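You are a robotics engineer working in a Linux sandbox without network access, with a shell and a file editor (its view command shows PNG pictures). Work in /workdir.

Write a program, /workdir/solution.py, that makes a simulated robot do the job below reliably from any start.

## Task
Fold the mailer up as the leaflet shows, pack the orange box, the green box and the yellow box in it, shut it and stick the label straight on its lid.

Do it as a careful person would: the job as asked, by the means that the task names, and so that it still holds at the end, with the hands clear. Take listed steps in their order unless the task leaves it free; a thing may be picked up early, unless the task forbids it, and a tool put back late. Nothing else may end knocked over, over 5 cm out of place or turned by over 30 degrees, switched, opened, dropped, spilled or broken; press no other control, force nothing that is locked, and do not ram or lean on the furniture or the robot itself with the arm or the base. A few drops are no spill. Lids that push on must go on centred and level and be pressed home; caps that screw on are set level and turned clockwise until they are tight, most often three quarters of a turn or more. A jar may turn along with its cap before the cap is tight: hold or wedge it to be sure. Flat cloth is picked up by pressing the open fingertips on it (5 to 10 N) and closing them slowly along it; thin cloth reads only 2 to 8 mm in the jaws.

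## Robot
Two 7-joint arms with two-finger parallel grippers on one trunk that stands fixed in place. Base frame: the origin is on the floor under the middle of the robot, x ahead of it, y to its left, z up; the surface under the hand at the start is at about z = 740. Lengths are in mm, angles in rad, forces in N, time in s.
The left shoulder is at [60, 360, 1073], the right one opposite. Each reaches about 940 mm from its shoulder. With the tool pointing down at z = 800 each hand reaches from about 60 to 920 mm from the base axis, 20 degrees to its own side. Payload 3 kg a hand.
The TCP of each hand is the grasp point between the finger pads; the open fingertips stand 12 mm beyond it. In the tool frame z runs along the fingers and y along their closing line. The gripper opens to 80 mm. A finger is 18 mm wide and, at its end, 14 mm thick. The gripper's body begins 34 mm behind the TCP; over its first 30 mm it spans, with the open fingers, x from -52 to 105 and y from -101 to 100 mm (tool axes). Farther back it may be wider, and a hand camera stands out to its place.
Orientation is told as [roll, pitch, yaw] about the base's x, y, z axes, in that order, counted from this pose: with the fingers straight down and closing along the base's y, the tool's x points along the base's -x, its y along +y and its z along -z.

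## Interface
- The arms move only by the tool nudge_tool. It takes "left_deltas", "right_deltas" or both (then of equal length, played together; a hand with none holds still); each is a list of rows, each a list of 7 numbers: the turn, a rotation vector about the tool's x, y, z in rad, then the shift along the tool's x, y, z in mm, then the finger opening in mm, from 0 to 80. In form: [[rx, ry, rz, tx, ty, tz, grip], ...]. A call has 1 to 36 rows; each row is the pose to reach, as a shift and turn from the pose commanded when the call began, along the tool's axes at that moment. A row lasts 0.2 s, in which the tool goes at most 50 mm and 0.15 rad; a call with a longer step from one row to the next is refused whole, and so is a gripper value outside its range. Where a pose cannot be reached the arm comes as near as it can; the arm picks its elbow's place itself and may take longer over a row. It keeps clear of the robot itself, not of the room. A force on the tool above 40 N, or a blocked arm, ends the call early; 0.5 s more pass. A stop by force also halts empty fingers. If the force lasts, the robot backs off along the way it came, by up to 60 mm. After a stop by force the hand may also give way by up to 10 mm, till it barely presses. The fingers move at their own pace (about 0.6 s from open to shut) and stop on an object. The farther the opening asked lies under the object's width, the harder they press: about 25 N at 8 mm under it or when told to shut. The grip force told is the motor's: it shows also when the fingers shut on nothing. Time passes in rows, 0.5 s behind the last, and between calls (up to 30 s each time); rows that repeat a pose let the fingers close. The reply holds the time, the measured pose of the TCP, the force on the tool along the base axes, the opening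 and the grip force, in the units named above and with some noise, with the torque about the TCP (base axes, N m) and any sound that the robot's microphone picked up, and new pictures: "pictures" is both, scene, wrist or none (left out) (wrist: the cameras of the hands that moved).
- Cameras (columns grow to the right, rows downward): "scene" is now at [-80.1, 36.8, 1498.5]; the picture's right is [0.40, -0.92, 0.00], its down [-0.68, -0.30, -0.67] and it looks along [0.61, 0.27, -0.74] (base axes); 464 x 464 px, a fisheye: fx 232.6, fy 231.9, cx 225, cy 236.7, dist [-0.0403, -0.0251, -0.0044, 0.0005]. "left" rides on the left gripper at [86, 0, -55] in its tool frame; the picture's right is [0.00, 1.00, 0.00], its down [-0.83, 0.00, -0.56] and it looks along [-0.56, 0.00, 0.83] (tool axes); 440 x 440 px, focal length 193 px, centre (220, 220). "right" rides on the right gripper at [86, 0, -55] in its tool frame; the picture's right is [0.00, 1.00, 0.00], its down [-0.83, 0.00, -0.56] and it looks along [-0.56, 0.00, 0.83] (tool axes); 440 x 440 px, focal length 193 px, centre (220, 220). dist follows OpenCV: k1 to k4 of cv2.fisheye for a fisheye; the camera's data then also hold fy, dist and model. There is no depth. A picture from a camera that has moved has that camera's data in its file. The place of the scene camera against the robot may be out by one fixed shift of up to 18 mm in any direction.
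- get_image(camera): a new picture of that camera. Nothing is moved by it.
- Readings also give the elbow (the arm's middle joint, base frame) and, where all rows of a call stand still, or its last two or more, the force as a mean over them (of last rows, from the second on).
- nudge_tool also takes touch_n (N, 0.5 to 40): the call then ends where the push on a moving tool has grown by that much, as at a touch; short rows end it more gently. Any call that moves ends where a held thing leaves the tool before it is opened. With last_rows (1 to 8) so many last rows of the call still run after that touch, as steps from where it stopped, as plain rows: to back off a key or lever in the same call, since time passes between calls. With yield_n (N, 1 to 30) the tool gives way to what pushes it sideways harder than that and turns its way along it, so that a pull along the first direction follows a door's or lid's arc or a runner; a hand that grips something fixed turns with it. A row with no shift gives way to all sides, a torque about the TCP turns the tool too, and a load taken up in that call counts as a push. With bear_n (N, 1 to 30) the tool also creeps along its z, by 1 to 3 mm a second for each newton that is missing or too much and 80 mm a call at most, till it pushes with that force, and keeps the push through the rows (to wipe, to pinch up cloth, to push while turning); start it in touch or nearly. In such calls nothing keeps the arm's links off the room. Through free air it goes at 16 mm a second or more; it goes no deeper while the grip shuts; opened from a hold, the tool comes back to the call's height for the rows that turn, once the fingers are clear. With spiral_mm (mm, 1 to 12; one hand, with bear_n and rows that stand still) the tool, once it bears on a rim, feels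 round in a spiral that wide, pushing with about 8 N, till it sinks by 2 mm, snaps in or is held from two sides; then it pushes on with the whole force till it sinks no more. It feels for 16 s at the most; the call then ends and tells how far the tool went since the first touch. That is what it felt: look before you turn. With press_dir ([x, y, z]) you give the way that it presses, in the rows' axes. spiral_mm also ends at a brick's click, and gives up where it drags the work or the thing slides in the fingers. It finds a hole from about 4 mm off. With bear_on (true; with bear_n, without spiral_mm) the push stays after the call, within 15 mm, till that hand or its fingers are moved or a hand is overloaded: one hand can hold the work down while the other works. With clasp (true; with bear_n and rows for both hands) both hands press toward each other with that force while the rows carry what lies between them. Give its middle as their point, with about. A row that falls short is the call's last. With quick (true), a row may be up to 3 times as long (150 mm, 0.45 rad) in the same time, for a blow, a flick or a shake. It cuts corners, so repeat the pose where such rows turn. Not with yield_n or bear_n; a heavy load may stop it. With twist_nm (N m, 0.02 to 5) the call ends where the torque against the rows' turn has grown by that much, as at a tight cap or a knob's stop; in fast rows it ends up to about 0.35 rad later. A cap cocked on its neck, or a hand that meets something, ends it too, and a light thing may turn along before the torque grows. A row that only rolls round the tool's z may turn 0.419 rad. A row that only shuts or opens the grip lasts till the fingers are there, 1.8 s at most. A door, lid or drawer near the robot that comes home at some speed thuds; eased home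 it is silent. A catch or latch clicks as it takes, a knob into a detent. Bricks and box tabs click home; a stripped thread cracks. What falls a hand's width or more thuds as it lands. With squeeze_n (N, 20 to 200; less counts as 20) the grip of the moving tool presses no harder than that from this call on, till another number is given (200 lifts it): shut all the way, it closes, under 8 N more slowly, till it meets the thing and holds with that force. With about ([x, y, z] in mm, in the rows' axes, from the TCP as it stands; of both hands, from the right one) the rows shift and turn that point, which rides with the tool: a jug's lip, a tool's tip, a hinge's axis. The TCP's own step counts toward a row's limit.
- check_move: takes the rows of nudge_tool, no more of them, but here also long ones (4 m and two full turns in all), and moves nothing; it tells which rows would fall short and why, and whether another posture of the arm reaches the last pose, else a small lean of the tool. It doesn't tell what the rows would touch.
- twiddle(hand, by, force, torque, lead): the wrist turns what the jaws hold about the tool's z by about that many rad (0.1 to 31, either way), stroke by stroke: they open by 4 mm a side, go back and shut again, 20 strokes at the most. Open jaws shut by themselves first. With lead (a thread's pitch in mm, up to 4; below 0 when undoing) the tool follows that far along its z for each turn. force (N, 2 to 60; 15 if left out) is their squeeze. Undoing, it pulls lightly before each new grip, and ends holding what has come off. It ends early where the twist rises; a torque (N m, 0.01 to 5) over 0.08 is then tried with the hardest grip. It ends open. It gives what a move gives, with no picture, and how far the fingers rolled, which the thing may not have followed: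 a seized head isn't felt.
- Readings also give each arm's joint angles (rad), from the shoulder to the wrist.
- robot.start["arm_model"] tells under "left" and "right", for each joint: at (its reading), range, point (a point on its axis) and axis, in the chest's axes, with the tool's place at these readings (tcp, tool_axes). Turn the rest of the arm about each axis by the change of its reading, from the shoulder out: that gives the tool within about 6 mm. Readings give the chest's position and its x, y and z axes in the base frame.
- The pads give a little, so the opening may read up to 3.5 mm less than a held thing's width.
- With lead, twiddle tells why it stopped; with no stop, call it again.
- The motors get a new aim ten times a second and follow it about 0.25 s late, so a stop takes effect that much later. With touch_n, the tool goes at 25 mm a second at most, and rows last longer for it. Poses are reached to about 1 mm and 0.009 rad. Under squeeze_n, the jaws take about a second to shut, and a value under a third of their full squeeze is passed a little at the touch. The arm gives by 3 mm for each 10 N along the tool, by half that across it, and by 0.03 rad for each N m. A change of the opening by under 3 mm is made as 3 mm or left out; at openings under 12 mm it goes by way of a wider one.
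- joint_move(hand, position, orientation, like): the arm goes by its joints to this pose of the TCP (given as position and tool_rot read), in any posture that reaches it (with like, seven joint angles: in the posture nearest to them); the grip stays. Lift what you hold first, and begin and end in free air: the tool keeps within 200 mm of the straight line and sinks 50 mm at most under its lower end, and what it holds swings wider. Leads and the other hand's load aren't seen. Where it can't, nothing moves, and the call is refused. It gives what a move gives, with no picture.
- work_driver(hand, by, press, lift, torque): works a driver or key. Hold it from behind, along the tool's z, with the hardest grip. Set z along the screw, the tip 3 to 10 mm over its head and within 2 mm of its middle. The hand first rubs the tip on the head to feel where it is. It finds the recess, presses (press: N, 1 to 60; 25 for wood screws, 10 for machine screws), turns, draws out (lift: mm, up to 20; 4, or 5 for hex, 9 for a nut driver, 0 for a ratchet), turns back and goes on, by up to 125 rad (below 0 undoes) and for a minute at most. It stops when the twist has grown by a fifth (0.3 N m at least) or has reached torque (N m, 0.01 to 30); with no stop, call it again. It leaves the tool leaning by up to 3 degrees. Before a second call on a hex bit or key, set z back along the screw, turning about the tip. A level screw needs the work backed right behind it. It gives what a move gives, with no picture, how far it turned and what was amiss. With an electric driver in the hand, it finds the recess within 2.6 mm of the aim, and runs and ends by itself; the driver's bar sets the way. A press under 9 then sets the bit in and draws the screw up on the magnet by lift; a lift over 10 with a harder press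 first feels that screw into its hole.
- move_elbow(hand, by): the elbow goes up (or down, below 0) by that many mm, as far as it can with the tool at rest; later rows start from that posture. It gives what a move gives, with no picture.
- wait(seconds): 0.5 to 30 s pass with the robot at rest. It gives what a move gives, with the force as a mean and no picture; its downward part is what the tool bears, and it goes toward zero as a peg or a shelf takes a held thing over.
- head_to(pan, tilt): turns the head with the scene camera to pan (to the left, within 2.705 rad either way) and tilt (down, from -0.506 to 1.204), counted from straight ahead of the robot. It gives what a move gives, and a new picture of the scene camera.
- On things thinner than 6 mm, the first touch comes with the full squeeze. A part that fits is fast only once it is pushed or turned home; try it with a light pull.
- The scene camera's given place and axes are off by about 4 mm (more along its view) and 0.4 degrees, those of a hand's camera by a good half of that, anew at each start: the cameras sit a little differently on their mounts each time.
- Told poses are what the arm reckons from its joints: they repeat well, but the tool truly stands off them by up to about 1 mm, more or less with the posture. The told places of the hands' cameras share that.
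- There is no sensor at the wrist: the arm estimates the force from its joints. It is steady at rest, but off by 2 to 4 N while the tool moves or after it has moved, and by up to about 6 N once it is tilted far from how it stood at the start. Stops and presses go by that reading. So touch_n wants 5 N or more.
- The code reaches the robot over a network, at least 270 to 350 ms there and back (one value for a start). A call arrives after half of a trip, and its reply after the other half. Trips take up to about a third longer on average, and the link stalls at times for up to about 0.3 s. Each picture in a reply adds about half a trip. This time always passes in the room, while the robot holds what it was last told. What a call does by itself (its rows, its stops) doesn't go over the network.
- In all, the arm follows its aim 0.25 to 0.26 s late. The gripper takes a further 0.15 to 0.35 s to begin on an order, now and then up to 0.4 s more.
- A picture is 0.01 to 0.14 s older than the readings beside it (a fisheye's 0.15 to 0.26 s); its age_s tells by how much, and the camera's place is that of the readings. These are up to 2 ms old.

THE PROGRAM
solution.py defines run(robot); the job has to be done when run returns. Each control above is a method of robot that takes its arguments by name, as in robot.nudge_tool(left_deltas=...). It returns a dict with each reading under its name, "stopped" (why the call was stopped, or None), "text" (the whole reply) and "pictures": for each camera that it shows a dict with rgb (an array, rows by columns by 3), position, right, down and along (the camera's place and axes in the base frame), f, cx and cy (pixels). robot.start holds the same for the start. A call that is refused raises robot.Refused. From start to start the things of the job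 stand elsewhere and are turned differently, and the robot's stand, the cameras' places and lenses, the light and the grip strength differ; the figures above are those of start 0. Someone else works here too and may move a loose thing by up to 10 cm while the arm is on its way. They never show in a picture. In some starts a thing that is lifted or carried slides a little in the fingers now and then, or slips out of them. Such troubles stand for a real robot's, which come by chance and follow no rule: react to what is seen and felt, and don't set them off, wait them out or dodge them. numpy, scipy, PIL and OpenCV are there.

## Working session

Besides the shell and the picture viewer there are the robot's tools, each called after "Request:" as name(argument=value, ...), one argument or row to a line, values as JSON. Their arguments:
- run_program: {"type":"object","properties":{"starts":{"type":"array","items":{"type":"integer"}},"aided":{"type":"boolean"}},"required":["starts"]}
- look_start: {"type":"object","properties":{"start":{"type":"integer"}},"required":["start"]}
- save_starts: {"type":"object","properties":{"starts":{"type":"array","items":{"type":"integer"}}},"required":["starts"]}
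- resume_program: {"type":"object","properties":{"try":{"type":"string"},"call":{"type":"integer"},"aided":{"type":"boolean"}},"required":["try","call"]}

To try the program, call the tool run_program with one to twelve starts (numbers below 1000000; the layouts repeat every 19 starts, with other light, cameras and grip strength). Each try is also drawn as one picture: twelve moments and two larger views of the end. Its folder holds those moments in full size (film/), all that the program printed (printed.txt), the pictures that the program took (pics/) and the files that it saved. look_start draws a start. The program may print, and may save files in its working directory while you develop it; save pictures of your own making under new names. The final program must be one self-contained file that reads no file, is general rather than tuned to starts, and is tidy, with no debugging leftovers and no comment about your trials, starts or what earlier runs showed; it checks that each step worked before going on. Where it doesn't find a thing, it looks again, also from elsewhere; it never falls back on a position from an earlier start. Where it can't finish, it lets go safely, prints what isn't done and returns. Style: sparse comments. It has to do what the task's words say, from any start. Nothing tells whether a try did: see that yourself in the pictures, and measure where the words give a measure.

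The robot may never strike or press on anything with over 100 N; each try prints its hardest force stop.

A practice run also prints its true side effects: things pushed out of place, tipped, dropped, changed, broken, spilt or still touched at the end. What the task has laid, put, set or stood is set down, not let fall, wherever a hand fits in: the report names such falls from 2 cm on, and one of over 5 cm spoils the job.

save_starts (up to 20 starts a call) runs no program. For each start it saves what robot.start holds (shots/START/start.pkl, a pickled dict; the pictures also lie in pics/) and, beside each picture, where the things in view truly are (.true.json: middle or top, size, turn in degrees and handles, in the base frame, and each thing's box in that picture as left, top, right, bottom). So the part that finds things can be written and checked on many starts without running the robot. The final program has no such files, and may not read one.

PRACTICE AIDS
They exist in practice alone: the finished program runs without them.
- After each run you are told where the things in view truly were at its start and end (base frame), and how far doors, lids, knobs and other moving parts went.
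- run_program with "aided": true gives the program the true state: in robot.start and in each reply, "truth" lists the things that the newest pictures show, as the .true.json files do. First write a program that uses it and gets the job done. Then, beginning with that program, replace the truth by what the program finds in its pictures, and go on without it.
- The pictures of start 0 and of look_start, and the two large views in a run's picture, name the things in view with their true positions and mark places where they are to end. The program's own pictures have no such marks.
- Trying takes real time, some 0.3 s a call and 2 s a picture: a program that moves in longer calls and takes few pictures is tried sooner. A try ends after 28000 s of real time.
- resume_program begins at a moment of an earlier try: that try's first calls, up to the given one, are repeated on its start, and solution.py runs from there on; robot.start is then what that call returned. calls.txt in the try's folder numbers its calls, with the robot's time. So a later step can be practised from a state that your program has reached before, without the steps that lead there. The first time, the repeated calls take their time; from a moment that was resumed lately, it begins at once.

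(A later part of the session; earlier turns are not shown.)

Request:
run_program(
  starts=[39,40,41,42,44,49,50,52],
)

```text
start 39: the program ran to its end; ended at 935 s after 259 calls; force stops 0; side effects: sk label is still touched; picture: runs/105_start39/film.png
truly, at the start (base frame, mm): mailer middle [483.0, 99.0, 741.0], turned -61.0 degrees; orange box middle [537.0, -299.0, 756.0], turned -84.0 degrees; mailer inside top [486.0, 101.0, 743.0], turned -61.0 degrees; green box middle [621.0, -295.0, 756.0], turned -91.0 degrees; yellow box middle [705.0, -290.0, 756.0], turned -85.0 degrees; label middle [591.0, 443.0, 815.0], turned -96.0 degrees; mailer left back ear middle [507.0, 254.0, 741.0], turned to 0.0 degrees (shut 90.0, open 0.0); mailer left outer wall middle [417.0, 217.0, 741.0], turned to 0.0 degrees (shut 90.0, open 0.0); mailer back wall middle [568.0, 147.0, 741.0], turned to -0.0 degrees (shut 90.0, open 0.0); mailer left wall top middle [397.0, 252.0, 741.0], turned to 0.0 degrees (shut 90.0, open 0.0); mailer left lid wing middle [597.0, 294.0, 741.0], turned to 0.0 degrees (shut 90.0, open 0.0); mailer left inner wall middle [378.0, 286.0, 741.0], turned to 0.0 degrees (shut 90.0, open 0.0); mailer right inner wall middle [588.0, -87.0, 741.0], turned to 0.0 degrees (shut 90.0, open 0.0); service kit board middle [622.0, -295.0, 744.0], turned -87.0 degrees; mailer lid middle [652.0, 195.0, 741.0], turned to -0.0 degrees (shut 90.0, open 0.0); mailer left front ear middle [339.0, 159.0, 741.0], turned to -0.0 degrees (shut 90.0, open 0.0)
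truly, at the end (base frame, mm): label middle [529.0, 392.0, 863.0], turned -96.0 degrees; label feeder middle [617.0, 440.0, 777.0], turned -96.0 degrees; mailer left inner wall middle [447.0, 144.0, 780.0], turned to 100.4 degrees (shut 90.0, open 0.0); service kit board middle [622.0, -295.0, 744.0], turned -87.0 degrees; mailer right wall top middle [477.0, -40.0, 815.0], turned to 87.8 degrees (shut 90.0, open 0.0); mailer lid middle [462.0, 54.0, 812.0], turned to 91.2 degrees (shut 90.0, open 0.0); mailer right outer wall middle [477.0, -44.0, 778.0], turned to 89.6 degrees (shut 90.0, open 0.0); mailer front wall middle [400.0, 44.0, 778.0], turned to 89.3 degrees (shut 90.0, open 0.0)
truly, parts that move: mailer left back ear turns from 90 (shut) to 0 (open) degrees: 0 at the start, -18.5 to 149.1 on the way, 89.6 at the end; mailer left outer wall turns from 90 (shut) to 0 (open) degrees: 0 at the start, -0.9 to 90.4 on the way, 89.7 at the end; mailer back wall turns from 90 (shut) to 0 (open) degrees: -0 at the start, -0 to 144.2 on the way, 91 at the end; mailer left wall top turns from 90 (shut) to 0 (open) degrees: 0 at the start, -1.1 to 82.9 on the way, 78.9 at the end; mailer left lid wing turns from 90 (shut) to 0 (open) degrees: 0 at the start, -1.4 to 154.9 on the way, 90.2 at the end; mailer left inner wall turns from 90 (shut) to 0 (open) degrees: 0 at the start, 0 to 134 on the way, 100.4 at the end; mailer right inner wall turns from 90 (shut) to 0 (open) degrees: 0 at the start, 0 to 132.7 on the way, 91.6 at the end; mailer lid turns from 90 (shut) to 0 (open) degrees: -0 at the start, -3.1 to 91.2 on the way, 91.2 at the end
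Stopped: stopped in row 5 (left hand): the held thing left the tool; the commanded pose is now the measured one. Not done: peel the label, stick the label on, check the label.

start 40: the program ran to its end; ended at 1165 s after 331 calls; force stops 0; side effects: none; picture: runs/105_start40/film.png
truly, at the start (base frame, mm): mailer middle [455.0, -37.0, 741.0], turned -91.0 degrees; orange box middle [673.0, -384.0, 756.0], turned 88.0 degrees; mailer inside top [459.0, -37.0, 743.0], turned -91.0 degrees; green box middle [590.0, -376.0, 756.0], turned 81.0 degrees; yellow box middle [506.0, -368.0, 756.0], turned 87.0 degrees; label middle [618.0, 248.0, 815.0], turned -61.0 degrees; service kit board middle [589.0, -376.0, 744.0], turned 85.0 degrees; mailer left front ear middle [360.0, 87.0, 741.0], turned to -0.0 degrees (shut 90.0, open 0.0); mailer left outer wall middle [457.0, 98.0, 741.0], turned to 0.0 degrees (shut 90.0, open 0.0); mailer front wall middle [357.0, -36.0, 741.0], turned to 0.0 degrees (shut 90.0, open 0.0); mailer left wall top middle [458.0, 138.0, 741.0], turned to 0.0 degrees (shut 90.0, open 0.0); mailer left inner wall middle [458.0, 177.0, 741.0], turned to 0.0 degrees (shut 90.0, open 0.0); mailer right inner wall middle [452.0, -251.0, 741.0], turned to 0.0 degrees (shut 90.0, open 0.0); mailer left back ear middle [554.0, 84.0, 741.0], turned to 0.0 degrees (shut 90.0, open 0.0); mailer back wall middle [553.0, -39.0, 741.0], turned to -0.0 degrees (shut 90.0, open 0.0); mailer right wall top middle [453.0, -212.0, 741.0], turned to 0.0 degrees (shut 90.0, open 0.0)
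truly, at the end (base frame, mm): label middle [481.0, -67.0, 817.0], turned -91.0 degrees; label feeder middle [641.0, 260.0, 777.0], turned -61.0 degrees; service kit board middle [589.0, -377.0, 744.0], turned 85.0 degrees; mailer right wall top middle [477.0, -162.0, 815.0], turned to 79.7 degrees (shut 90.0, open 0.0); mailer right outer wall middle [477.0, -165.0, 778.0], turned to 89.7 degrees (shut 90.0, open 0.0); mailer right lid wing middle [477.0, -154.0, 788.0], turned to 89.3 degrees (shut 90.0, open 0.0); mailer left wall top middle [481.0, 29.0, 814.0], turned to 91.9 degrees (shut 90.0, open 0.0); mailer right inner wall middle [477.0, -158.0, 780.0], turned to 99.7 degrees (shut 90.0, open 0.0); mailer left outer wall middle [481.0, 32.0, 778.0], turned to 89.6 degrees (shut 90.0, open 0.0); mailer left lid wing middle [481.0, 20.0, 788.0], turned to 90.3 degrees (shut 90.0, open 0.0); mailer lid middle [480.0, -67.0, 816.0], turned to 88.3 degrees (shut 90.0, open 0.0); mailer back wall middle [540.0, -68.0, 778.0], turned to 90.7 degrees (shut 90.0, open 0.0); mailer front wall middle [417.0, -65.0, 778.0], turned to 89.4 degrees (shut 90.0, open 0.0)
truly, parts that move: mailer left front ear turns from 90 (shut) to 0 (open) degrees: -0 at the start, -41 to 147.3 on the way, 89.6 at the end; mailer left outer wall turns from 90 (shut) to 0 (open) degrees: 0 at the start, -0.1 to 90.4 on the way, 89.6 at the end; mailer front wall turns from 90 (shut) to 0 (open) degrees: 0 at the start, 0 to 151.6 on the way, 89.4 at the end; mailer left wall top turns from 90 (shut) to 0 (open) degrees: 0 at the start, -0.9 to 95 on the way, 91.9 at the end; mailer left inner wall turns from 90 (shut) to 0 (open) degrees: 0 at the start, -0.1 to 132.7 on the way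, 87.5 at the end; mailer right inner wall turns from 90 (shut) to 0 (open) degrees: 0 at the start, 0 to 132.4 on the way, 99.7 at the end; mailer left back ear turns from 90 (shut) to 0 (open) degrees: 0 at the start, -18.1 to 145.5 on the way, 89.6 at the end; mailer back wall turns from 90 (shut) to 0 (open) degrees: -0 at the start, -0 to 144 on the way, 90.7 at the end
The mailer is folded, packed, shut and labelled.

start 41: the program ran to its end; ended at 1113 s after 316 calls; force stops 1, the hardest at 40 N; side effects: none; picture: runs/105_start41/film.png
truly, at the start (base frame, mm): mailer middle [415.0, 44.0, 741.0], turned -103.0 degrees; orange box middle [535.0, -328.0, 756.0], turned 80.0 degrees; mailer inside top [419.0, 43.0, 743.0], turned -103.0 degrees; green box middle [453.0, -309.0, 756.0], turned 73.0 degrees; yellow box middle [371.0, -290.0, 756.0], turned 79.0 degrees; label middle [548.0, 419.0, 815.0], turned -97.0 degrees; label feeder middle [574.0, 416.0, 777.0], turned -97.0 degrees; mailer left lid wing middle [631.0, 112.0, 741.0], turned to 0.0 degrees (shut 90.0, open 0.0); mailer left back ear middle [537.0, 142.0, 741.0], turned to 0.0 degrees (shut 90.0, open 0.0); mailer left inner wall middle [463.0, 252.0, 741.0], turned to 0.0 degrees (shut 90.0, open 0.0); mailer left wall top middle [455.0, 214.0, 741.0], turned to 0.0 degrees (shut 90.0, open 0.0); service kit board middle [452.0, -309.0, 744.0], turned 77.0 degrees; mailer left outer wall middle [446.0, 175.0, 741.0], turned to 0.0 degrees (shut 90.0, open 0.0); mailer lid middle [605.0, 0.0, 741.0], turned to -0.0 degrees (shut 90.0, open 0.0); mailer back wall middle [511.0, 22.0, 741.0], turned to -0.0 degrees (shut 90.0, open 0.0); mailer leaflet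 middle [945.0, 116.0, 873.0], turned -81.0 degrees
truly, at the end (base frame, mm): label middle [492.0, 55.0, 814.0], turned -89.0 degrees; mailer left wall top middle [492.0, 151.0, 814.0], turned to 91.1 degrees (shut 90.0, open 0.0); mailer right wall top middle [493.0, -39.0, 815.0], turned to 80.2 degrees (shut 90.0, open 0.0); mailer left lid wing middle [494.0, 143.0, 785.0], turned to 90.1 degrees (shut 90.0, open 0.0); mailer left outer wall middle [492.0, 154.0, 778.0], turned to 89.6 degrees (shut 90.0, open 0.0); mailer right lid wing middle [495.0, -31.0, 785.0], turned to 89.4 degrees (shut 90.0, open 0.0); mailer left inner wall middle [492.0, 147.0, 778.0], turned to 88.4 degrees (shut 90.0, open 0.0); mailer right outer wall middle [493.0, -43.0, 778.0], turned to 89.7 degrees (shut 90.0, open 0.0); mailer right inner wall middle [493.0, -35.0, 780.0], turned to 99.2 degrees (shut 90.0, open 0.0); mailer lid middle [494.0, 56.0, 812.0], turned to 91.5 degrees (shut 90.0, open 0.0); label feeder middle [574.0, 416.0, 777.0], turned -97.0 degrees; mailer back wall middle [554.0, 56.0, 778.0], turned to 90.7 degrees (shut 90.0, open 0.0); service kit board middle [452.0, -309.0, 744.0], turned 77.0 degrees; mailer front wall middle [431.0, 56.0, 778.0], turned to 89.4 degrees (shut 90.0, open 0.0)
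truly, parts that move: mailer left lid wing turns from 90 (shut) to 0 (open) degrees: 0 at the start, -1.1 to 154.7 on the way, 90.1 at the end; mailer left back ear turns from 90 (shut) to 0 (open) degrees: 0 at the start, -19.6 to 147.1 on the way, 89.6 at the end; mailer left inner wall turns from 90 (shut) to 0 (open) degrees: 0 at the start, 0 to 131.9 on the way, 88.4 at the end; mailer left wall top turns from 90 (shut) to 0 (open) degrees: 0 at the start, -1 to 94.9 on the way, 91.1 at the end; mailer left outer wall turns from 90 (shut) to 0 (open) degrees: 0 at the start, -0.5 to 90.4 on the way, 89.6 at the end; mailer lid turns from 90 (shut) to 0 (open) degrees: -0 at the start, -2.5 to 91.5 on the way, 91.5 at the end; mailer back wall turns from 90 (shut) to 0 (open) degrees: -0 at the start, -0 to 144.6 on the way, 90.7 at the end; mailer right lid wing turns from 90 (shut) to 0 (open) degrees: 0 at the start, -3.2 to 153.6 on the way, 89.4 at the end
The mailer is folded, packed, shut and labelled.

start 42: the program ran to its end; ended at 1071 s after 315 calls; force stops 1, the hardest at 40 N; side effects: none; picture: runs/105_start42/film.png
truly, at the start (base frame, mm): mailer middle [518.0, 72.0, 741.0], turned -101.0 degrees; orange box middle [513.0, -297.0, 756.0], turned -102.0 degrees; mailer inside top [522.0, 71.0, 743.0], turned -101.0 degrees; green box middle [594.0, -318.0, 756.0], turned -109.0 degrees; yellow box middle [676.0, -340.0, 756.0], turned -103.0 degrees; label middle [610.0, 390.0, 815.0], turned -115.0 degrees; mailer left front ear middle [448.0, 211.0, 741.0], turned to -0.0 degrees (shut 90.0, open 0.0); mailer left outer wall middle [545.0, 204.0, 741.0], turned to 0.0 degrees (shut 90.0, open 0.0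); mailer left wall top middle [553.0, 243.0, 741.0], turned to 0.0 degrees (shut 90.0, open 0.0); mailer front wall middle [422.0, 91.0, 741.0], turned to 0.0 degrees (shut 90.0, open 0.0); mailer left inner wall middle [561.0, 282.0, 741.0], turned to 0.0 degrees (shut 90.0, open 0.0); service kit board middle [595.0, -319.0, 744.0], turned -105.0 degrees; mailer left back ear middle [637.0, 173.0, 741.0], turned to 0.0 degrees (shut 90.0, open 0.0); mailer back wall middle [614.0, 52.0, 741.0], turned to -0.0 degrees (shut 90.0, open 0.0); label feeder middle [634.0, 379.0, 777.0], turned -115.0 degrees; mailer right inner wall middle [476.0, -138.0, 741.0], turned to 0.0 degrees (shut 90.0, open 0.0)
truly, at the end (base frame, mm): label middle [487.0, 79.0, 814.0], turned -87.0 degrees; mailer right wall top middle [491.0, -16.0, 815.0], turned to 82.5 degrees (shut 90.0, open 0.0); mailer right lid wing middle [492.0, -8.0, 785.0], turned to 90.2 degrees (shut 90.0, open 0.0); mailer right outer wall middle [491.0, -19.0, 778.0], turned to 89.7 degrees (shut 90.0, open 0.0); mailer right inner wall middle [491.0, -12.0, 779.0], turned to 96.9 degrees (shut 90.0, open 0.0); mailer lid middle [487.0, 79.0, 812.0], turned to 91.5 degrees (shut 90.0, open 0.0); label feeder middle [634.0, 379.0, 777.0], turned -115.0 degrees; mailer back wall middle [547.0, 82.0, 778.0], turned to 90.7 degrees (shut 90.0, open 0.0); mailer front wall middle [424.0, 76.0, 778.0], turned to 89.4 degrees (shut 90.0, open 0.0); service kit board middle [595.0, -319.0, 744.0], turned -105.0 degrees; mailer left wall top middle [481.0, 174.0, 814.0], turned to 91.6 degrees (shut 90.0, open 0.0); mailer left outer wall middle [481.0, 177.0, 778.0], turned to 89.6 degrees (shut 90.0, open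 0.0); mailer left lid wing middle [483.0, 166.0, 785.0], turned to 89.7 degrees (shut 90.0, open 0.0); mailer left inner wall middle [482.0, 170.0, 778.0], turned to 87.8 degrees (shut 90.0, open 0.0)
truly, parts that move: mailer left front ear turns from 90 (shut) to 0 (open) degrees: -0 at the start, -47.4 to 148.9 on the way, 89.6 at the end; mailer left outer wall turns from 90 (shut) to 0 (open) degrees: 0 at the start, -0.5 to 90.4 on the way, 89.6 at the end; mailer left wall top turns from 90 (shut) to 0 (open) degrees: 0 at the start, -1 to 94.2 on the way, 91.6 at the end; mailer front wall turns from 90 (shut) to 0 (open) degrees: 0 at the start, 0 to 151.9 on the way, 89.4 at the end; mailer left inner wall turns from 90 (shut) to 0 (open) degrees: 0 at the start, 0 to 132.9 on the way, 87.8 at the end; mailer left back ear turns from 90 (shut) to 0 (open) degrees: 0 at the start, -19.1 to 149.4 on the way, 89.6 at the end; mailer back wall turns from 90 (shut) to 0 (open) degrees: -0 at the start, -0 to 144.4 on the way, 90.7 at the end; mailer right inner wall turns from 90 (shut) to 0 (open) degrees: 0 at the start, 0 to 130.6 on the way, 96.9 at the end
The mailer is folded, packed, shut and labelled.

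start 44: the program ran to its end; ended at 1020 s after 291 calls; force stops 0; side effects: none; picture: runs/105_start44/film.png
truly, at the start (base frame, mm): mailer middle [523.0, 58.0, 741.0], turned -118.0 degrees; orange box middle [450.0, -262.0, 756.0], turned -98.0 degrees; mailer inside top [527.0, 56.0, 743.0], turned -118.0 degrees; green box middle [533.0, -278.0, 756.0], turned -105.0 degrees; yellow box middle [616.0, -293.0, 756.0], turned -99.0 degrees; label middle [588.0, 479.0, 815.0], turned -79.0 degrees; service kit board middle [534.0, -278.0, 744.0], turned -101.0 degrees; mailer left inner wall middle [622.0, 248.0, 741.0], turned to 0.0 degrees (shut 90.0, open 0.0); mailer left wall top middle [604.0, 213.0, 741.0], turned to 0.0 degrees (shut 90.0, open 0.0); mailer left outer wall middle [586.0, 178.0, 741.0], turned to 0.0 degrees (shut 90.0, open 0.0); mailer left front ear middle [494.0, 212.0, 741.0], turned to -0.0 degrees (shut 90.0, open 0.0); label feeder middle [613.0, 484.0, 777.0], turned -79.0 degrees; mailer left back ear middle [666.0, 122.0, 741.0], turned to 0.0 degrees (shut 90.0, open 0.0); mailer right lid wing middle [643.0, -133.0, 741.0], turned to 0.0 degrees (shut 90.0, open 0.0); mailer right inner wall middle [424.0, -131.0, 741.0], turned to 0.0 degrees (shut 90.0, open 0.0); mailer right back ear middle [552.0, -95.0, 741.0], turned to 0.0 degrees (shut 90.0, open 0.0)
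truly, at the end (base frame, mm): label middle [441.0, 108.0, 814.0], turned -87.0 degrees; service kit board middle [534.0, -278.0, 744.0], turned -101.0 degrees; label feeder middle [613.0, 484.0, 777.0], turned -79.0 degrees; mailer left wall top middle [436.0, 203.0, 815.0], turned to 89.7 degrees (shut 90.0, open 0.0); mailer right wall top middle [447.0, 13.0, 814.0], turned to 93.3 degrees (shut 90.0, open 0.0); mailer left outer wall middle [436.0, 207.0, 778.0], turned to 89.6 degrees (shut 90.0, open 0.0); mailer right outer wall middle [447.0, 10.0, 778.0], turned to 89.6 degrees (shut 90.0, open 0.0); mailer left lid wing middle [438.0, 195.0, 785.0], turned to 90.0 degrees (shut 90.0, open 0.0); mailer right inner wall middle [447.0, 17.0, 778.0], turned to 86.1 degrees (shut 90.0, open 0.0); mailer lid middle [442.0, 108.0, 812.0], turned to 91.5 degrees (shut 90.0, open 0.0); mailer back wall middle [502.0, 112.0, 778.0], turned to 90.7 degrees (shut 90.0, open 0.0); mailer front wall middle [380.0, 105.0, 778.0], turned to 89.4 degrees (shut 90.0, open 0.0)
truly, parts that move: mailer left inner wall turns from 90 (shut) to 0 (open) degrees: 0 at the start, 0 to 134 on the way, 89.7 at the end; mailer left wall top turns from 90 (shut) to 0 (open) degrees: 0 at the start, -1 to 94.8 on the way, 89.7 at the end; mailer left outer wall turns from 90 (shut) to 0 (open) degrees: 0 at the start, -1.2 to 90.4 on the way, 89.6 at the end; mailer left front ear turns from 90 (shut) to 0 (open) degrees: -0 at the start, -45.6 to 147.5 on the way, 89.5 at the end; mailer left back ear turns from 90 (shut) to 0 (open) degrees: 0 at the start, -18.8 to 150.7 on the way, 89.5 at the end; mailer right lid wing turns from 90 (shut) to 0 (open) degrees: 0 at the start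, -3.1 to 154 on the way, 89.7 at the end; mailer right inner wall turns from 90 (shut) to 0 (open) degrees: 0 at the start, 0 to 132.9 on the way, 86.1 at the end; mailer right back ear turns from 90 (shut) to 0 (open) degrees: 0 at the start, -19.2 to 147.3 on the way, 89.6 at the end
The mailer is folded, packed, shut and labelled.

start 49: the program ran to its end; ended at 1034 s after 294 calls; force stops 0; side effects: none; picture: runs/105_start49/film.png
truly, at the start (base frame, mm): mailer middle [569.0, -42.0, 741.0], turned -61.0 degrees; orange box middle [620.0, -495.0, 756.0], turned 28.0 degrees; mailer inside top [572.0, -40.0, 743.0], turned -61.0 degrees; green box middle [584.0, -419.0, 756.0], turned 21.0 degrees; yellow box middle [548.0, -343.0, 756.0], turned 27.0 degrees; label middle [651.0, 325.0, 815.0], turned -71.0 degrees; mailer left outer wall middle [502.0, 75.0, 741.0], turned to 0.0 degrees (shut 90.0, open 0.0); mailer left wall top middle [483.0, 110.0, 741.0], turned to 0.0 degrees (shut 90.0, open 0.0); mailer left inner wall middle [464.0, 144.0, 741.0], turned to 0.0 degrees (shut 90.0, open 0.0); mailer left front ear middle [424.0, 17.0, 741.0], turned to -0.0 degrees (shut 90.0, open 0.0); mailer left back ear middle [593.0, 112.0, 741.0], turned to 0.0 degrees (shut 90.0, open 0.0); mailer front wall middle [483.0, -90.0, 741.0], turned to 0.0 degrees (shut 90.0, open 0.0); service kit board middle [584.0, -418.0, 744.0], turned 25.0 degrees; mailer back wall middle [654.0, 6.0, 741.0], turned to -0.0 degrees (shut 90.0, open 0.0); mailer right front ear middle [545.0, -197.0, 741.0], turned to -0.0 degrees (shut 90.0, open 0.0); mailer left lid wing middle [682.0, 153.0, 741.0], turned to 0.0 degrees (shut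 90.0, open 0.0)
truly, at the end (base frame, mm): label middle [486.0, -3.0, 814.0], turned -87.0 degrees; service kit board middle [573.0, -421.0, 744.0], turned 30.0 degrees; label feeder middle [676.0, 333.0, 777.0], turned -71.0 degrees; mailer left wall top middle [480.0, 93.0, 815.0], turned to 86.8 degrees (shut 90.0, open 0.0); mailer right wall top middle [491.0, -97.0, 815.0], turned to 80.8 degrees (shut 90.0, open 0.0); mailer left outer wall middle [479.0, 96.0, 778.0], turned to 89.6 degrees (shut 90.0, open 0.0); mailer right outer wall middle [491.0, -100.0, 778.0], turned to 89.7 degrees (shut 90.0, open 0.0); mailer left lid wing middle [482.0, 84.0, 785.0], turned to 91.2 degrees (shut 90.0, open 0.0); mailer left inner wall middle [480.0, 89.0, 779.0], turned to 92.6 degrees (shut 90.0, open 0.0); mailer right inner wall middle [490.0, -93.0, 780.0], turned to 98.5 degrees (shut 90.0, open 0.0); mailer lid middle [486.0, -2.0, 812.0], turned to 91.5 degrees (shut 90.0, open 0.0); mailer back wall middle [546.0, 1.0, 778.0], turned to 90.7 degrees (shut 90.0, open 0.0); mailer front wall middle [423.0, -6.0, 778.0], turned to 89.4 degrees (shut 90.0, open 0.0)
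truly, parts that move: mailer left outer wall turns from 90 (shut) to 0 (open) degrees: 0 at the start, -0.9 to 90.4 on the way, 89.6 at the end; mailer left wall top turns from 90 (shut) to 0 (open) degrees: 0 at the start, -0.9 to 89.1 on the way, 86.8 at the end; mailer left inner wall turns from 90 (shut) to 0 (open) degrees: 0 at the start, 0 to 133.7 on the way, 92.6 at the end; mailer left front ear turns from 90 (shut) to 0 (open) degrees: -0 at the start, -42.2 to 148.6 on the way, 89.6 at the end; mailer left back ear turns from 90 (shut) to 0 (open) degrees: 0 at the start, -19.4 to 147.9 on the way, 89.6 at the end; mailer front wall turns from 90 (shut) to 0 (open) degrees: 0 at the start, 0 to 151.9 on the way, 89.4 at the end; mailer back wall turns from 90 (shut) to 0 (open) degrees: -0 at the start, -0 to 144.5 on the way, 90.7 at the end; mailer right front ear turns from 90 (shut) to 0 (open) degrees: -0 at the start, -42.2 to 151.5 on the way, 89.6 at the end
The mailer is folded, packed, shut and labelled.

start 50: the program ran to its end; ended at 1083 s after 305 calls; force stops 0; side effects: none; picture: runs/105_start50/film.png
truly, at the start (base frame, mm): mailer middle [383.0, -130.0, 741.0], turned -106.0 degrees; orange box middle [579.0, -443.0, 756.0], turned 115.0 degrees; mailer inside top [387.0, -131.0, 743.0], turned -106.0 degrees; green box middle [501.0, -474.0, 756.0], turned 108.0 degrees; yellow box middle [423.0, -505.0, 756.0], turned 114.0 degrees; label middle [508.0, 277.0, 815.0], turned -85.0 degrees; mailer left back ear middle [510.0, -39.0, 741.0], turned to 0.0 degrees (shut 90.0, open 0.0); mailer left outer wall middle [421.0, 0.0, 741.0], turned to 0.0 degrees (shut 90.0, open 0.0); mailer left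 wall top middle [432.0, 38.0, 741.0], turned to 0.0 degrees (shut 90.0, open 0.0); mailer left inner wall middle [444.0, 76.0, 741.0], turned to 0.0 degrees (shut 90.0, open 0.0); mailer left lid wing middle [602.0, -75.0, 741.0], turned to 0.0 degrees (shut 90.0, open 0.0); mailer back wall middle [477.0, -157.0, 741.0], turned to -0.0 degrees (shut 90.0, open 0.0); mailer left front ear middle [325.0, 15.0, 741.0], turned to -0.0 degrees (shut 90.0, open 0.0); mailer lid middle [570.0, -185.0, 741.0], turned to -0.0 degrees (shut 90.0, open 0.0); service kit board middle [500.0, -475.0, 744.0], turned 112.0 degrees; mailer front wall middle [289.0, -102.0, 741.0], turned to 0.0 degrees (shut 90.0, open 0.0)
truly, at the end (base frame, mm): label middle [427.0, -130.0, 814.0], turned -84.0 degrees; mailer left wall top middle [418.0, -34.0, 815.0], turned to 83.4 degrees (shut 90.0, open 0.0); mailer left lid wing middle [420.0, -42.0, 785.0], turned to 89.9 degrees (shut 90.0, open 0.0); mailer left outer wall middle [417.0, -31.0, 778.0], turned to 89.7 degrees (shut 90.0, open 0.0); mailer left inner wall middle [418.0, -38.0, 779.0], turned to 96.0 degrees (shut 90.0, open 0.0); service kit board middle [500.0, -475.0, 744.0], turned 112.0 degrees; mailer lid middle [428.0, -128.0, 812.0], turned to 91.5 degrees (shut 90.0, open 0.0); mailer back wall middle [488.0, -122.0, 778.0], turned to 90.7 degrees (shut 90.0, open 0.0); mailer front wall middle [366.0, -135.0, 778.0], turned to 89.4 degrees (shut 90.0, open 0.0); label feeder middle [534.0, 280.0, 777.0], turned -85.0 degrees; mailer right wall top middle [437.0, -223.0, 815.0], turned to 80.5 degrees (shut 90.0, open 0.0); mailer right outer wall middle [438.0, -227.0, 778.0], turned to 89.7 degrees (shut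 90.0, open 0.0); mailer right inner wall middle [437.0, -219.0, 780.0], turned to 98.8 degrees (shut 90.0, open 0.0)
truly, parts that move: mailer left back ear turns from 90 (shut) to 0 (open) degrees: 0 at the start, -19.6 to 145.4 on the way, 89.6 at the end; mailer left outer wall turns from 90 (shut) to 0 (open) degrees: 0 at the start, -1.1 to 90.4 on the way, 89.7 at the end; mailer left wall top turns from 90 (shut) to 0 (open) degrees: 0 at the start, -0.8 to 86.3 on the way, 83.4 at the end; mailer left inner wall turns from 90 (shut) to 0 (open) degrees: 0 at the start, 0 to 133.9 on the way, 96 at the end; mailer left lid wing turns from 90 (shut) to 0 (open) degrees: 0 at the start, 0 to 154.5 on the way, 89.9 at the end; mailer back wall turns from 90 (shut) to 0 (open) degrees: -0 at the start, -0 to 144.6 on the way, 90.7 at the end; mailer left front ear turns from 90 (shut) to 0 (open) degrees: -0 at the start, -49.2 to 143.6 on the way, 89.6 at the end; mailer lid turns from 90 (shut) to 0 (open) degrees: -0 at the start, -3.2 to 91.5 on the way, 91.5 at the end
The mailer is folded, packed, shut and labelled.

start 52: the program ran to its end; ended at 994 s after 280 calls; force stops 0; side effects: none; picture: runs/105_start52/film.png
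truly, at the start (base frame, mm): mailer middle [508.0, -35.0, 741.0], turned -110.0 degrees; orange box middle [547.0, -487.0, 756.0], turned -61.0 degrees; mailer inside top [511.0, -37.0, 743.0], turned -110.0 degrees; green box middle [623.0, -450.0, 756.0], turned -68.0 degrees; yellow box middle [698.0, -413.0, 756.0], turned -62.0 degrees; label middle [601.0, 272.0, 815.0], turned -74.0 degrees; service kit board middle [623.0, -450.0, 744.0], turned -64.0 degrees; mailer left back ear middle [641.0, 46.0, 741.0], turned to 0.0 degrees (shut 90.0, open 0.0); mailer left outer wall middle [555.0, 91.0, 741.0], turned to 0.0 degrees (shut 90.0, open 0.0); mailer right inner wall middle [433.0, -236.0, 741.0], turned to 0.0 degrees (shut 90.0, open 0.0); mailer back wall middle [600.0, -69.0, 741.0], turned to -0.0 degrees (shut 90.0, open 0.0); mailer left wall top middle [568.0, 129.0, 741.0], turned to 0.0 degrees (shut 90.0, open 0.0); mailer right wall top middle [447.0, -199.0, 741.0], turned to 0.0 degrees (shut 90.0, open 0.0); mailer right back ear middle [555.0, -184.0, 741.0], turned to 0.0 degrees (shut 90.0, open 0.0); mailer left inner wall middle [582.0, 165.0, 741.0], turned to 0.0 degrees (shut 90.0, open 0.0); mailer left front ear middle [460.0, 113.0, 741.0], turned to -0.0 degrees (shut 90.0, open 0.0)
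truly, at the end (base frame, mm): label middle [486.0, -125.0, 814.0], turned -86.0 degrees; mailer left wall top middle [482.0, -30.0, 815.0], turned to 85.7 degrees (shut 90.0, open 0.0); mailer left lid wing middle [484.0, -39.0, 785.0], turned to 91.0 degrees (shut 90.0, open 0.0); mailer left outer wall middle [481.0, -27.0, 778.0], turned to 89.6 degrees (shut 90.0, open 0.0); mailer left inner wall middle [482.0, -34.0, 779.0], turned to 93.8 degrees (shut 90.0, open 0.0); mailer lid middle [488.0, -125.0, 812.0], turned to 91.5 degrees (shut 90.0, open 0.0); service kit board middle [623.0, -450.0, 744.0], turned -64.0 degrees; mailer back wall middle [549.0, -121.0, 778.0], turned to 90.7 degrees (shut 90.0, open 0.0); mailer front wall middle [426.0, -129.0, 778.0], turned to 89.4 degrees (shut 90.0, open 0.0); label feeder middle [626.0, 279.0, 777.0], turned -74.0 degrees; mailer right wall top middle [494.0, -220.0, 815.0], turned to 79.1 degrees (shut 90.0, open 0.0); mailer right outer wall middle [494.0, -223.0, 778.0], turned to 89.7 degrees (shut 90.0, open 0.0); mailer right inner wall middle [493.0, -216.0, 780.0], turned to 100.2 degrees (shut 90.0, open 0.0)
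truly, parts that move: mailer left back ear turns from 90 (shut) to 0 (open) degrees: 0 at the start, -19.4 to 148 on the way, 89.6 at the end; mailer left outer wall turns from 90 (shut) to 0 (open) degrees: 0 at the start, -0.8 to 90.4 on the way, 89.6 at the end; mailer right inner wall turns from 90 (shut) to 0 (open) degrees: 0 at the start, 0 to 131.4 on the way, 100.2 at the end; mailer back wall turns from 90 (shut) to 0 (open) degrees: -0 at the start, -0 to 144.5 on the way, 90.7 at the end; mailer left wall top turns from 90 (shut) to 0 (open) degrees: 0 at the start, -0.9 to 88.1 on the way, 85.7 at the end; mailer right wall top turns from 90 (shut) to 0 (open) degrees: 0 at the start, -0.9 to 80.4 on the way, 79.1 at the end; mailer right back ear turns from 90 (shut) to 0 (open) degrees: 0 at the start, -19.9 to 148 on the way, 89.6 at the end; mailer left inner wall turns from 90 (shut) to 0 (open) degrees: 0 at the start, 0 to 134.2 on the way, 93.8 at the end
The mailer is folded, packed, shut and labelled.
```

```bash
cd /workdir && ls && wc -l src/*.py solution.py && ls runs | tail -25 && grep -n "^def \|^class \|    def " src/e_job.py
```

```text
br.sh
build.py
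dev.py
dl.py
exp.py
exp_a.py
exp_b.py
feas.py
feas2.py
kin.py
last.sh
lay.py
lg.sh
lib0.py
lk.py
looks.pkl
lt.sh
lv.sh
mk.sh
mklay.py
mock.py
mock2.py
mont.py
ovl.py
pics
runs
sdf.py
shots
sm.sh
snap.py
solution.py
src
src_ctx11
st.py
start0
summ.py
summ2.py
sweep.py
t.sh
t1.py
t2.py
t_a.py
t_b.py
t_bl.py
t_bl2.py
t_c.py
t_d.py
t_draw.py
t_e.py
t_f.py
t_g.py
t_h.py
t_hm.py
t_i.py
t_route.py
t_sw.py
t_sw2.py
tv.py
v
vis.py
x.py
x1.py
x_latch.py
   115 src/a_geom.py
   200 src/b_pics.py
   133 src/c_find.py
   131 src/d_arms.py
   844 src/e_job.py
  1423 solution.py
  2846 total
098_start5
099_start5
100_start5
101_start5
102_start13
103_start10
104_start19
104_start23
104_start24
104_start26
104_start27
104_start28
104_start29
104_start34
104_start35
104_start36
104_start37
105_start39
105_start40
105_start41
105_start42
105_start44
105_start49
105_start50
105_start52
5:def flipped(room):
38:def clearance(room, pose, obstacles, offsets=np.zeros((1, 3))):
50:def distance(a, b):
55:def slide(start, goal):
61:def at_rim(side, x, crease, length, angle, bite):
69:def on_wall(side, x, outer, fold, radius):
77:def behind_lid(angle, out=0):
88:def at_box(name, up, grip):
94:def hanging(view, name, point, axes):
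104:def knee(lid):
109:def nip(point, grip=0, tilt=45, lift=0):
115:class Job:
116:    def __init__(self, robot):
126:    def both(self, paths, frame=None, **options):
130:    def go(self, side, *path, **options):
133:    def fly(self, paths, **options):
139:    def here(self, side, frame=None):
144:    def lifted(self, side, height, frame=None):
148:    def aside(self, side):
151:    def press(self, side, axes, point, grip, depth, start):
158:    def hold_flap(self, side, tilt=21):
162:    def hold_wall(self):
166:    def pin(self, side):
171:    def let_go(self, side):
176:    def skim(self, waypoints):
183:    def withdraw(self):
199:    def seen(self, reply):
202:    def peek(self, paths, pictures='wrist', **options):
205:    def overview(self, camera=90, tilt=12, x=20, y=204, z=264):
216:    def look(self, expected=()):
228:    def survey(self):
248:    def obstacles(self):
256:    def gaps(self, room, pose, offsets=np.zeros((1, 3))):
265:    def route(self, goal):
279:    def best_place(self, rooms, depths):
295:    def make_room(self, rooms):
304:    def drag(self, goal):
308:        def jaws(z, grip, front=90):
323:    def square_up(self, rooms):
327:        def post(side, gap, z):
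348:    def raise_front(self):
354:        def holder(z, x=33, out=0):
357:        def finger(x, z):
360:        def under(angle):
373:    def raise_wing(self):
375:        def rim(side, angle, bite, by=0):
387:    def lift_back(self):
389:        def under(angle, y=-97, up=0):
393:        def holder(z):
408:    def raise_back(self):
421:    def push_wing(self, side, axes, y, start, end, dwell=0):
428:    def fold_ears(self, side):
430:        def jaws(x, y, grip, z=20, skew=0):
453:    def stand_walls(self):
462:    def flatten_wing(self):
464:        def jaws(angle, grip=0, radius=45, z=146):
475:    def fold_wall(self, side):
490:    def lift_flap(self, side):
492:        def rim(angle, bite, by=0):
503:    def crease_wall(self, side, x, slope):
505:        def jaws(outer, fold, grip=0, radius=48, tilt=None):
518:    def roll_wall(self, side, x):
520:        def behind(outer):
530:        def straddle(z, tilt, grip):
538:    def latch_wall(self, side, x):
540:        def palm(z, tilt=0, grip=0):
573:    def choose_grip(self, name):
592:    def box_view(self, waypoint, frame):
597:    def find_boxes(self, name):
609:    def pick(self, name):
627:    def put_back(self, name, frame):
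634:    def pack(self, name):
638:        def way(grip):
657:    def fold_tuck(self):
659:        def jaws(angle, y=-72, grip=0):
670:    def fold_wing(self, side):
672:        def jaws(x, y, grip=60):
675:        def round_to(angle):
688:    def shut_lid(self):
690:        def jaws(x, z, grip):
693:        def hug(lid, tuck, radius):
699:        def on_lid(lid, radius):
715:    def peel_label(self):
731:    def stick_label(self):
733:        def corner(x, z, grip=0, tilt=45):
736:        def arc(angle):
754:    def check_label(self):
763:    def attempt(self, step, rooms, angles=(), done=None):
784:    def squared(self):
788:    def shut(self):
791:    def steps(self):
794:        def step(action, room, angles=(), done=None):
797:        def ears(wall, angle):
800:        def inward(side):
803:        def double(side):
807:        def pack(name):
834:def run(robot):
```

```bash
cd /workdir && cat src/d_arms.py
```

```text
# ---- The arms ----
# A waypoint is the TCP's place, the tool's axes and the opening of the jaws.

def hand(camera=180, lean=0, tilt=0):
    """Tool axes: fingers down and the camera toward one heading, then the wrist tilted toward another."""
    return turn(heading(lean + 90), tilt) @ turn(UP, camera - 180) @ DOWN


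def at(axes, point, grip=0, spot=(0, 0, 12)):
    """The waypoint that puts a spot of the tool, by default between the fingertips, on a point."""
    return np.array(point, float) - axes @ spot, axes, grip


def tcp(axes, point, grip=0):
    return at(axes, point, grip, (0, 0, 0))


def fingertips(grip):
    return block((-9, 9), (-grip / 2 - 14, -grip / 2, grip / 2, grip / 2 + 14), [12])


def against(axes, point, grip=0, normal=UP, blend=0.2):
    """The waypoint at which the foremost corners of the fingertips touch a surface at a point."""
    corners = fingertips(grip) @ axes.T
    depth = -corners @ normal
    middle = np.average(corners, 0, np.exp((depth - depth.max()) / blend))
    return np.array(point, float) - middle + normal * (depth.max() + middle @ normal), axes, grip


def placed(waypoint, pose):
    point, axes, grip = waypoint
    return place(point, pose), turn(UP, pose['yaw']) @ axes, grip


def shifted(waypoint, by):
    return waypoint[0] + by, *waypoint[1:]


def lean_and_spin(axes):
    """Tool axes as three numbers that blend without winding the wrist the long way round."""
    axis = np.cross(-UP, axes[:, 2])
    size = np.linalg.norm(axis)
    lean = axis * np.arctan2(size, -axes[2, 2]) / max(size, 1e-12)
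    spun = Rotation.from_rotvec(-lean).as_matrix() @ axes @ DOWN
    return np.array([lean[0], lean[1], np.arctan2(spun[1, 0], spun[0, 0])])


def blend(start, end, share):
    a, b, spin = lean_and_spin(start[1]) * (1 - share) + lean_and_spin(end[1]) * share
    axes = Rotation.from_rotvec([a, b, 0]).as_matrix() @ turn(UP, np.degrees(spin)) @ DOWN
    return start[0] + (end[0] - start[0]) * share, axes, end[2]


class Arms:
    """Moves the hands through waypoints of the base frame and keeps track of what they are told."""

    def __init__(self, robot):
        self.robot, self.reply, self.clicked, self.busy = robot, robot.start, False, 1
        self.aim = {side: (*self.pose(side), min(self.width(side), 80.0)) for side in HANDS}

    def pose(self, side):
        point, angles = (self.reply[HANDS[side] + key] for key in ('_position', '_tool_rot'))
        return np.array(point, float), Rotation.from_euler('xyz', angles).as_matrix() @ DOWN

    def width(self, side):
        return self.reply[HANDS[side] + '_width']

    def joints(self, side):
        return [float(angle) for angle in self.reply[HANDS[side] + '_joint angles']]

    def settle(self, sides=HANDS):
        """Takes the measured poses as the commanded ones, which they are in free air and after a stop."""
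        for side in sides:
            self.aim[side] = (*self.pose(side), self.aim[side][2])

    def rows(self, paths, step, swing):
        rows, last = [], {side: self.aim[side] for side in paths}
        for i in range(max(map(len, paths.values()))):
            goal = {side: path[min(i, len(path) - 1)] for side, path in paths.items()}
            count = 1 + int(max(max(np.linalg.norm(goal[side][0] - last[side][0]) / step,
                                    np.linalg.norm(lean_and_spin(goal[side][1]) - lean_and_spin(last[side][1])) / swing)
                                for side in paths) - 0.001)
            rows += [{side: blend(last[side], goal[side], (j + 1) / count) for side in paths} for j in range(count)]
            last = goal
        return rows

    def move(self, paths, step=45, swing=0.13, carrying=False, pictures=None):
        """Follows a path with one hand or both, by at most step mm and swing rad in a row."""
        rows, self.busy = self.rows(paths, step, swing), min(paths)
        while rows:
            batch, rows = rows[:36], rows[36:]
            options = {'pictures': pictures} if pictures and not rows else {}
            for side in paths:
                origin, axes, _ = self.aim[side]
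                options[HANDS[side] + '_deltas'] = [
                    [*Rotation.from_matrix(axes.T @ row[side][1]).as_rotvec().tolist(),
                     *((row[side][0] - origin) @ axes).tolist(), float(row[side][2])] for row in batch]
            try:
                self.reply = self.robot.nudge_tool(**options)
            except self.robot.Refused as refusal:
                raise Trouble(str(refusal))
            self.aim.update(batch[-1])
            self.clicked |= 'click' in self.reply['text']
            wanted = dict(self.aim)
            stop = self.reply['stopped'] or 'out of reach' in self.reply['text'] and 'a pose is out of reach'
            if stop:
                self.settle()
                if carrying or 'left the tool' not in stop:
                    raise Trouble(stop)
                idle = {side: [wanted[side]] for side in HANDS if side not in paths}
                if idle:
                    self.move(idle, step=2)
                gaps = [sum(np.linalg.norm(row[side][0] - self.aim[side][0]) for side in paths) for row in batch]
                rows = batch[np.argmin(gaps):] + rows
        return self.reply

    def unwind(self, side):
        """Brings an elbow that has swung aside back up; the hand needs plenty of room."""
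        name, joints = HANDS[side], self.joints(side)
        like = [joints[0] + joints[2], 0, 0, joints[3], 0, joints[5], joints[6]]
        try:
            self.reply = self.robot.joint_move(hand=name, position=self.reply[name + '_position'],
                                               orientation=self.reply[name + '_tool_rot'], like=like)
        except self.robot.Refused:
            return
        self.settle([side])

    def wait(self, seconds):
        self.reply = self.robot.wait(seconds=seconds)
```

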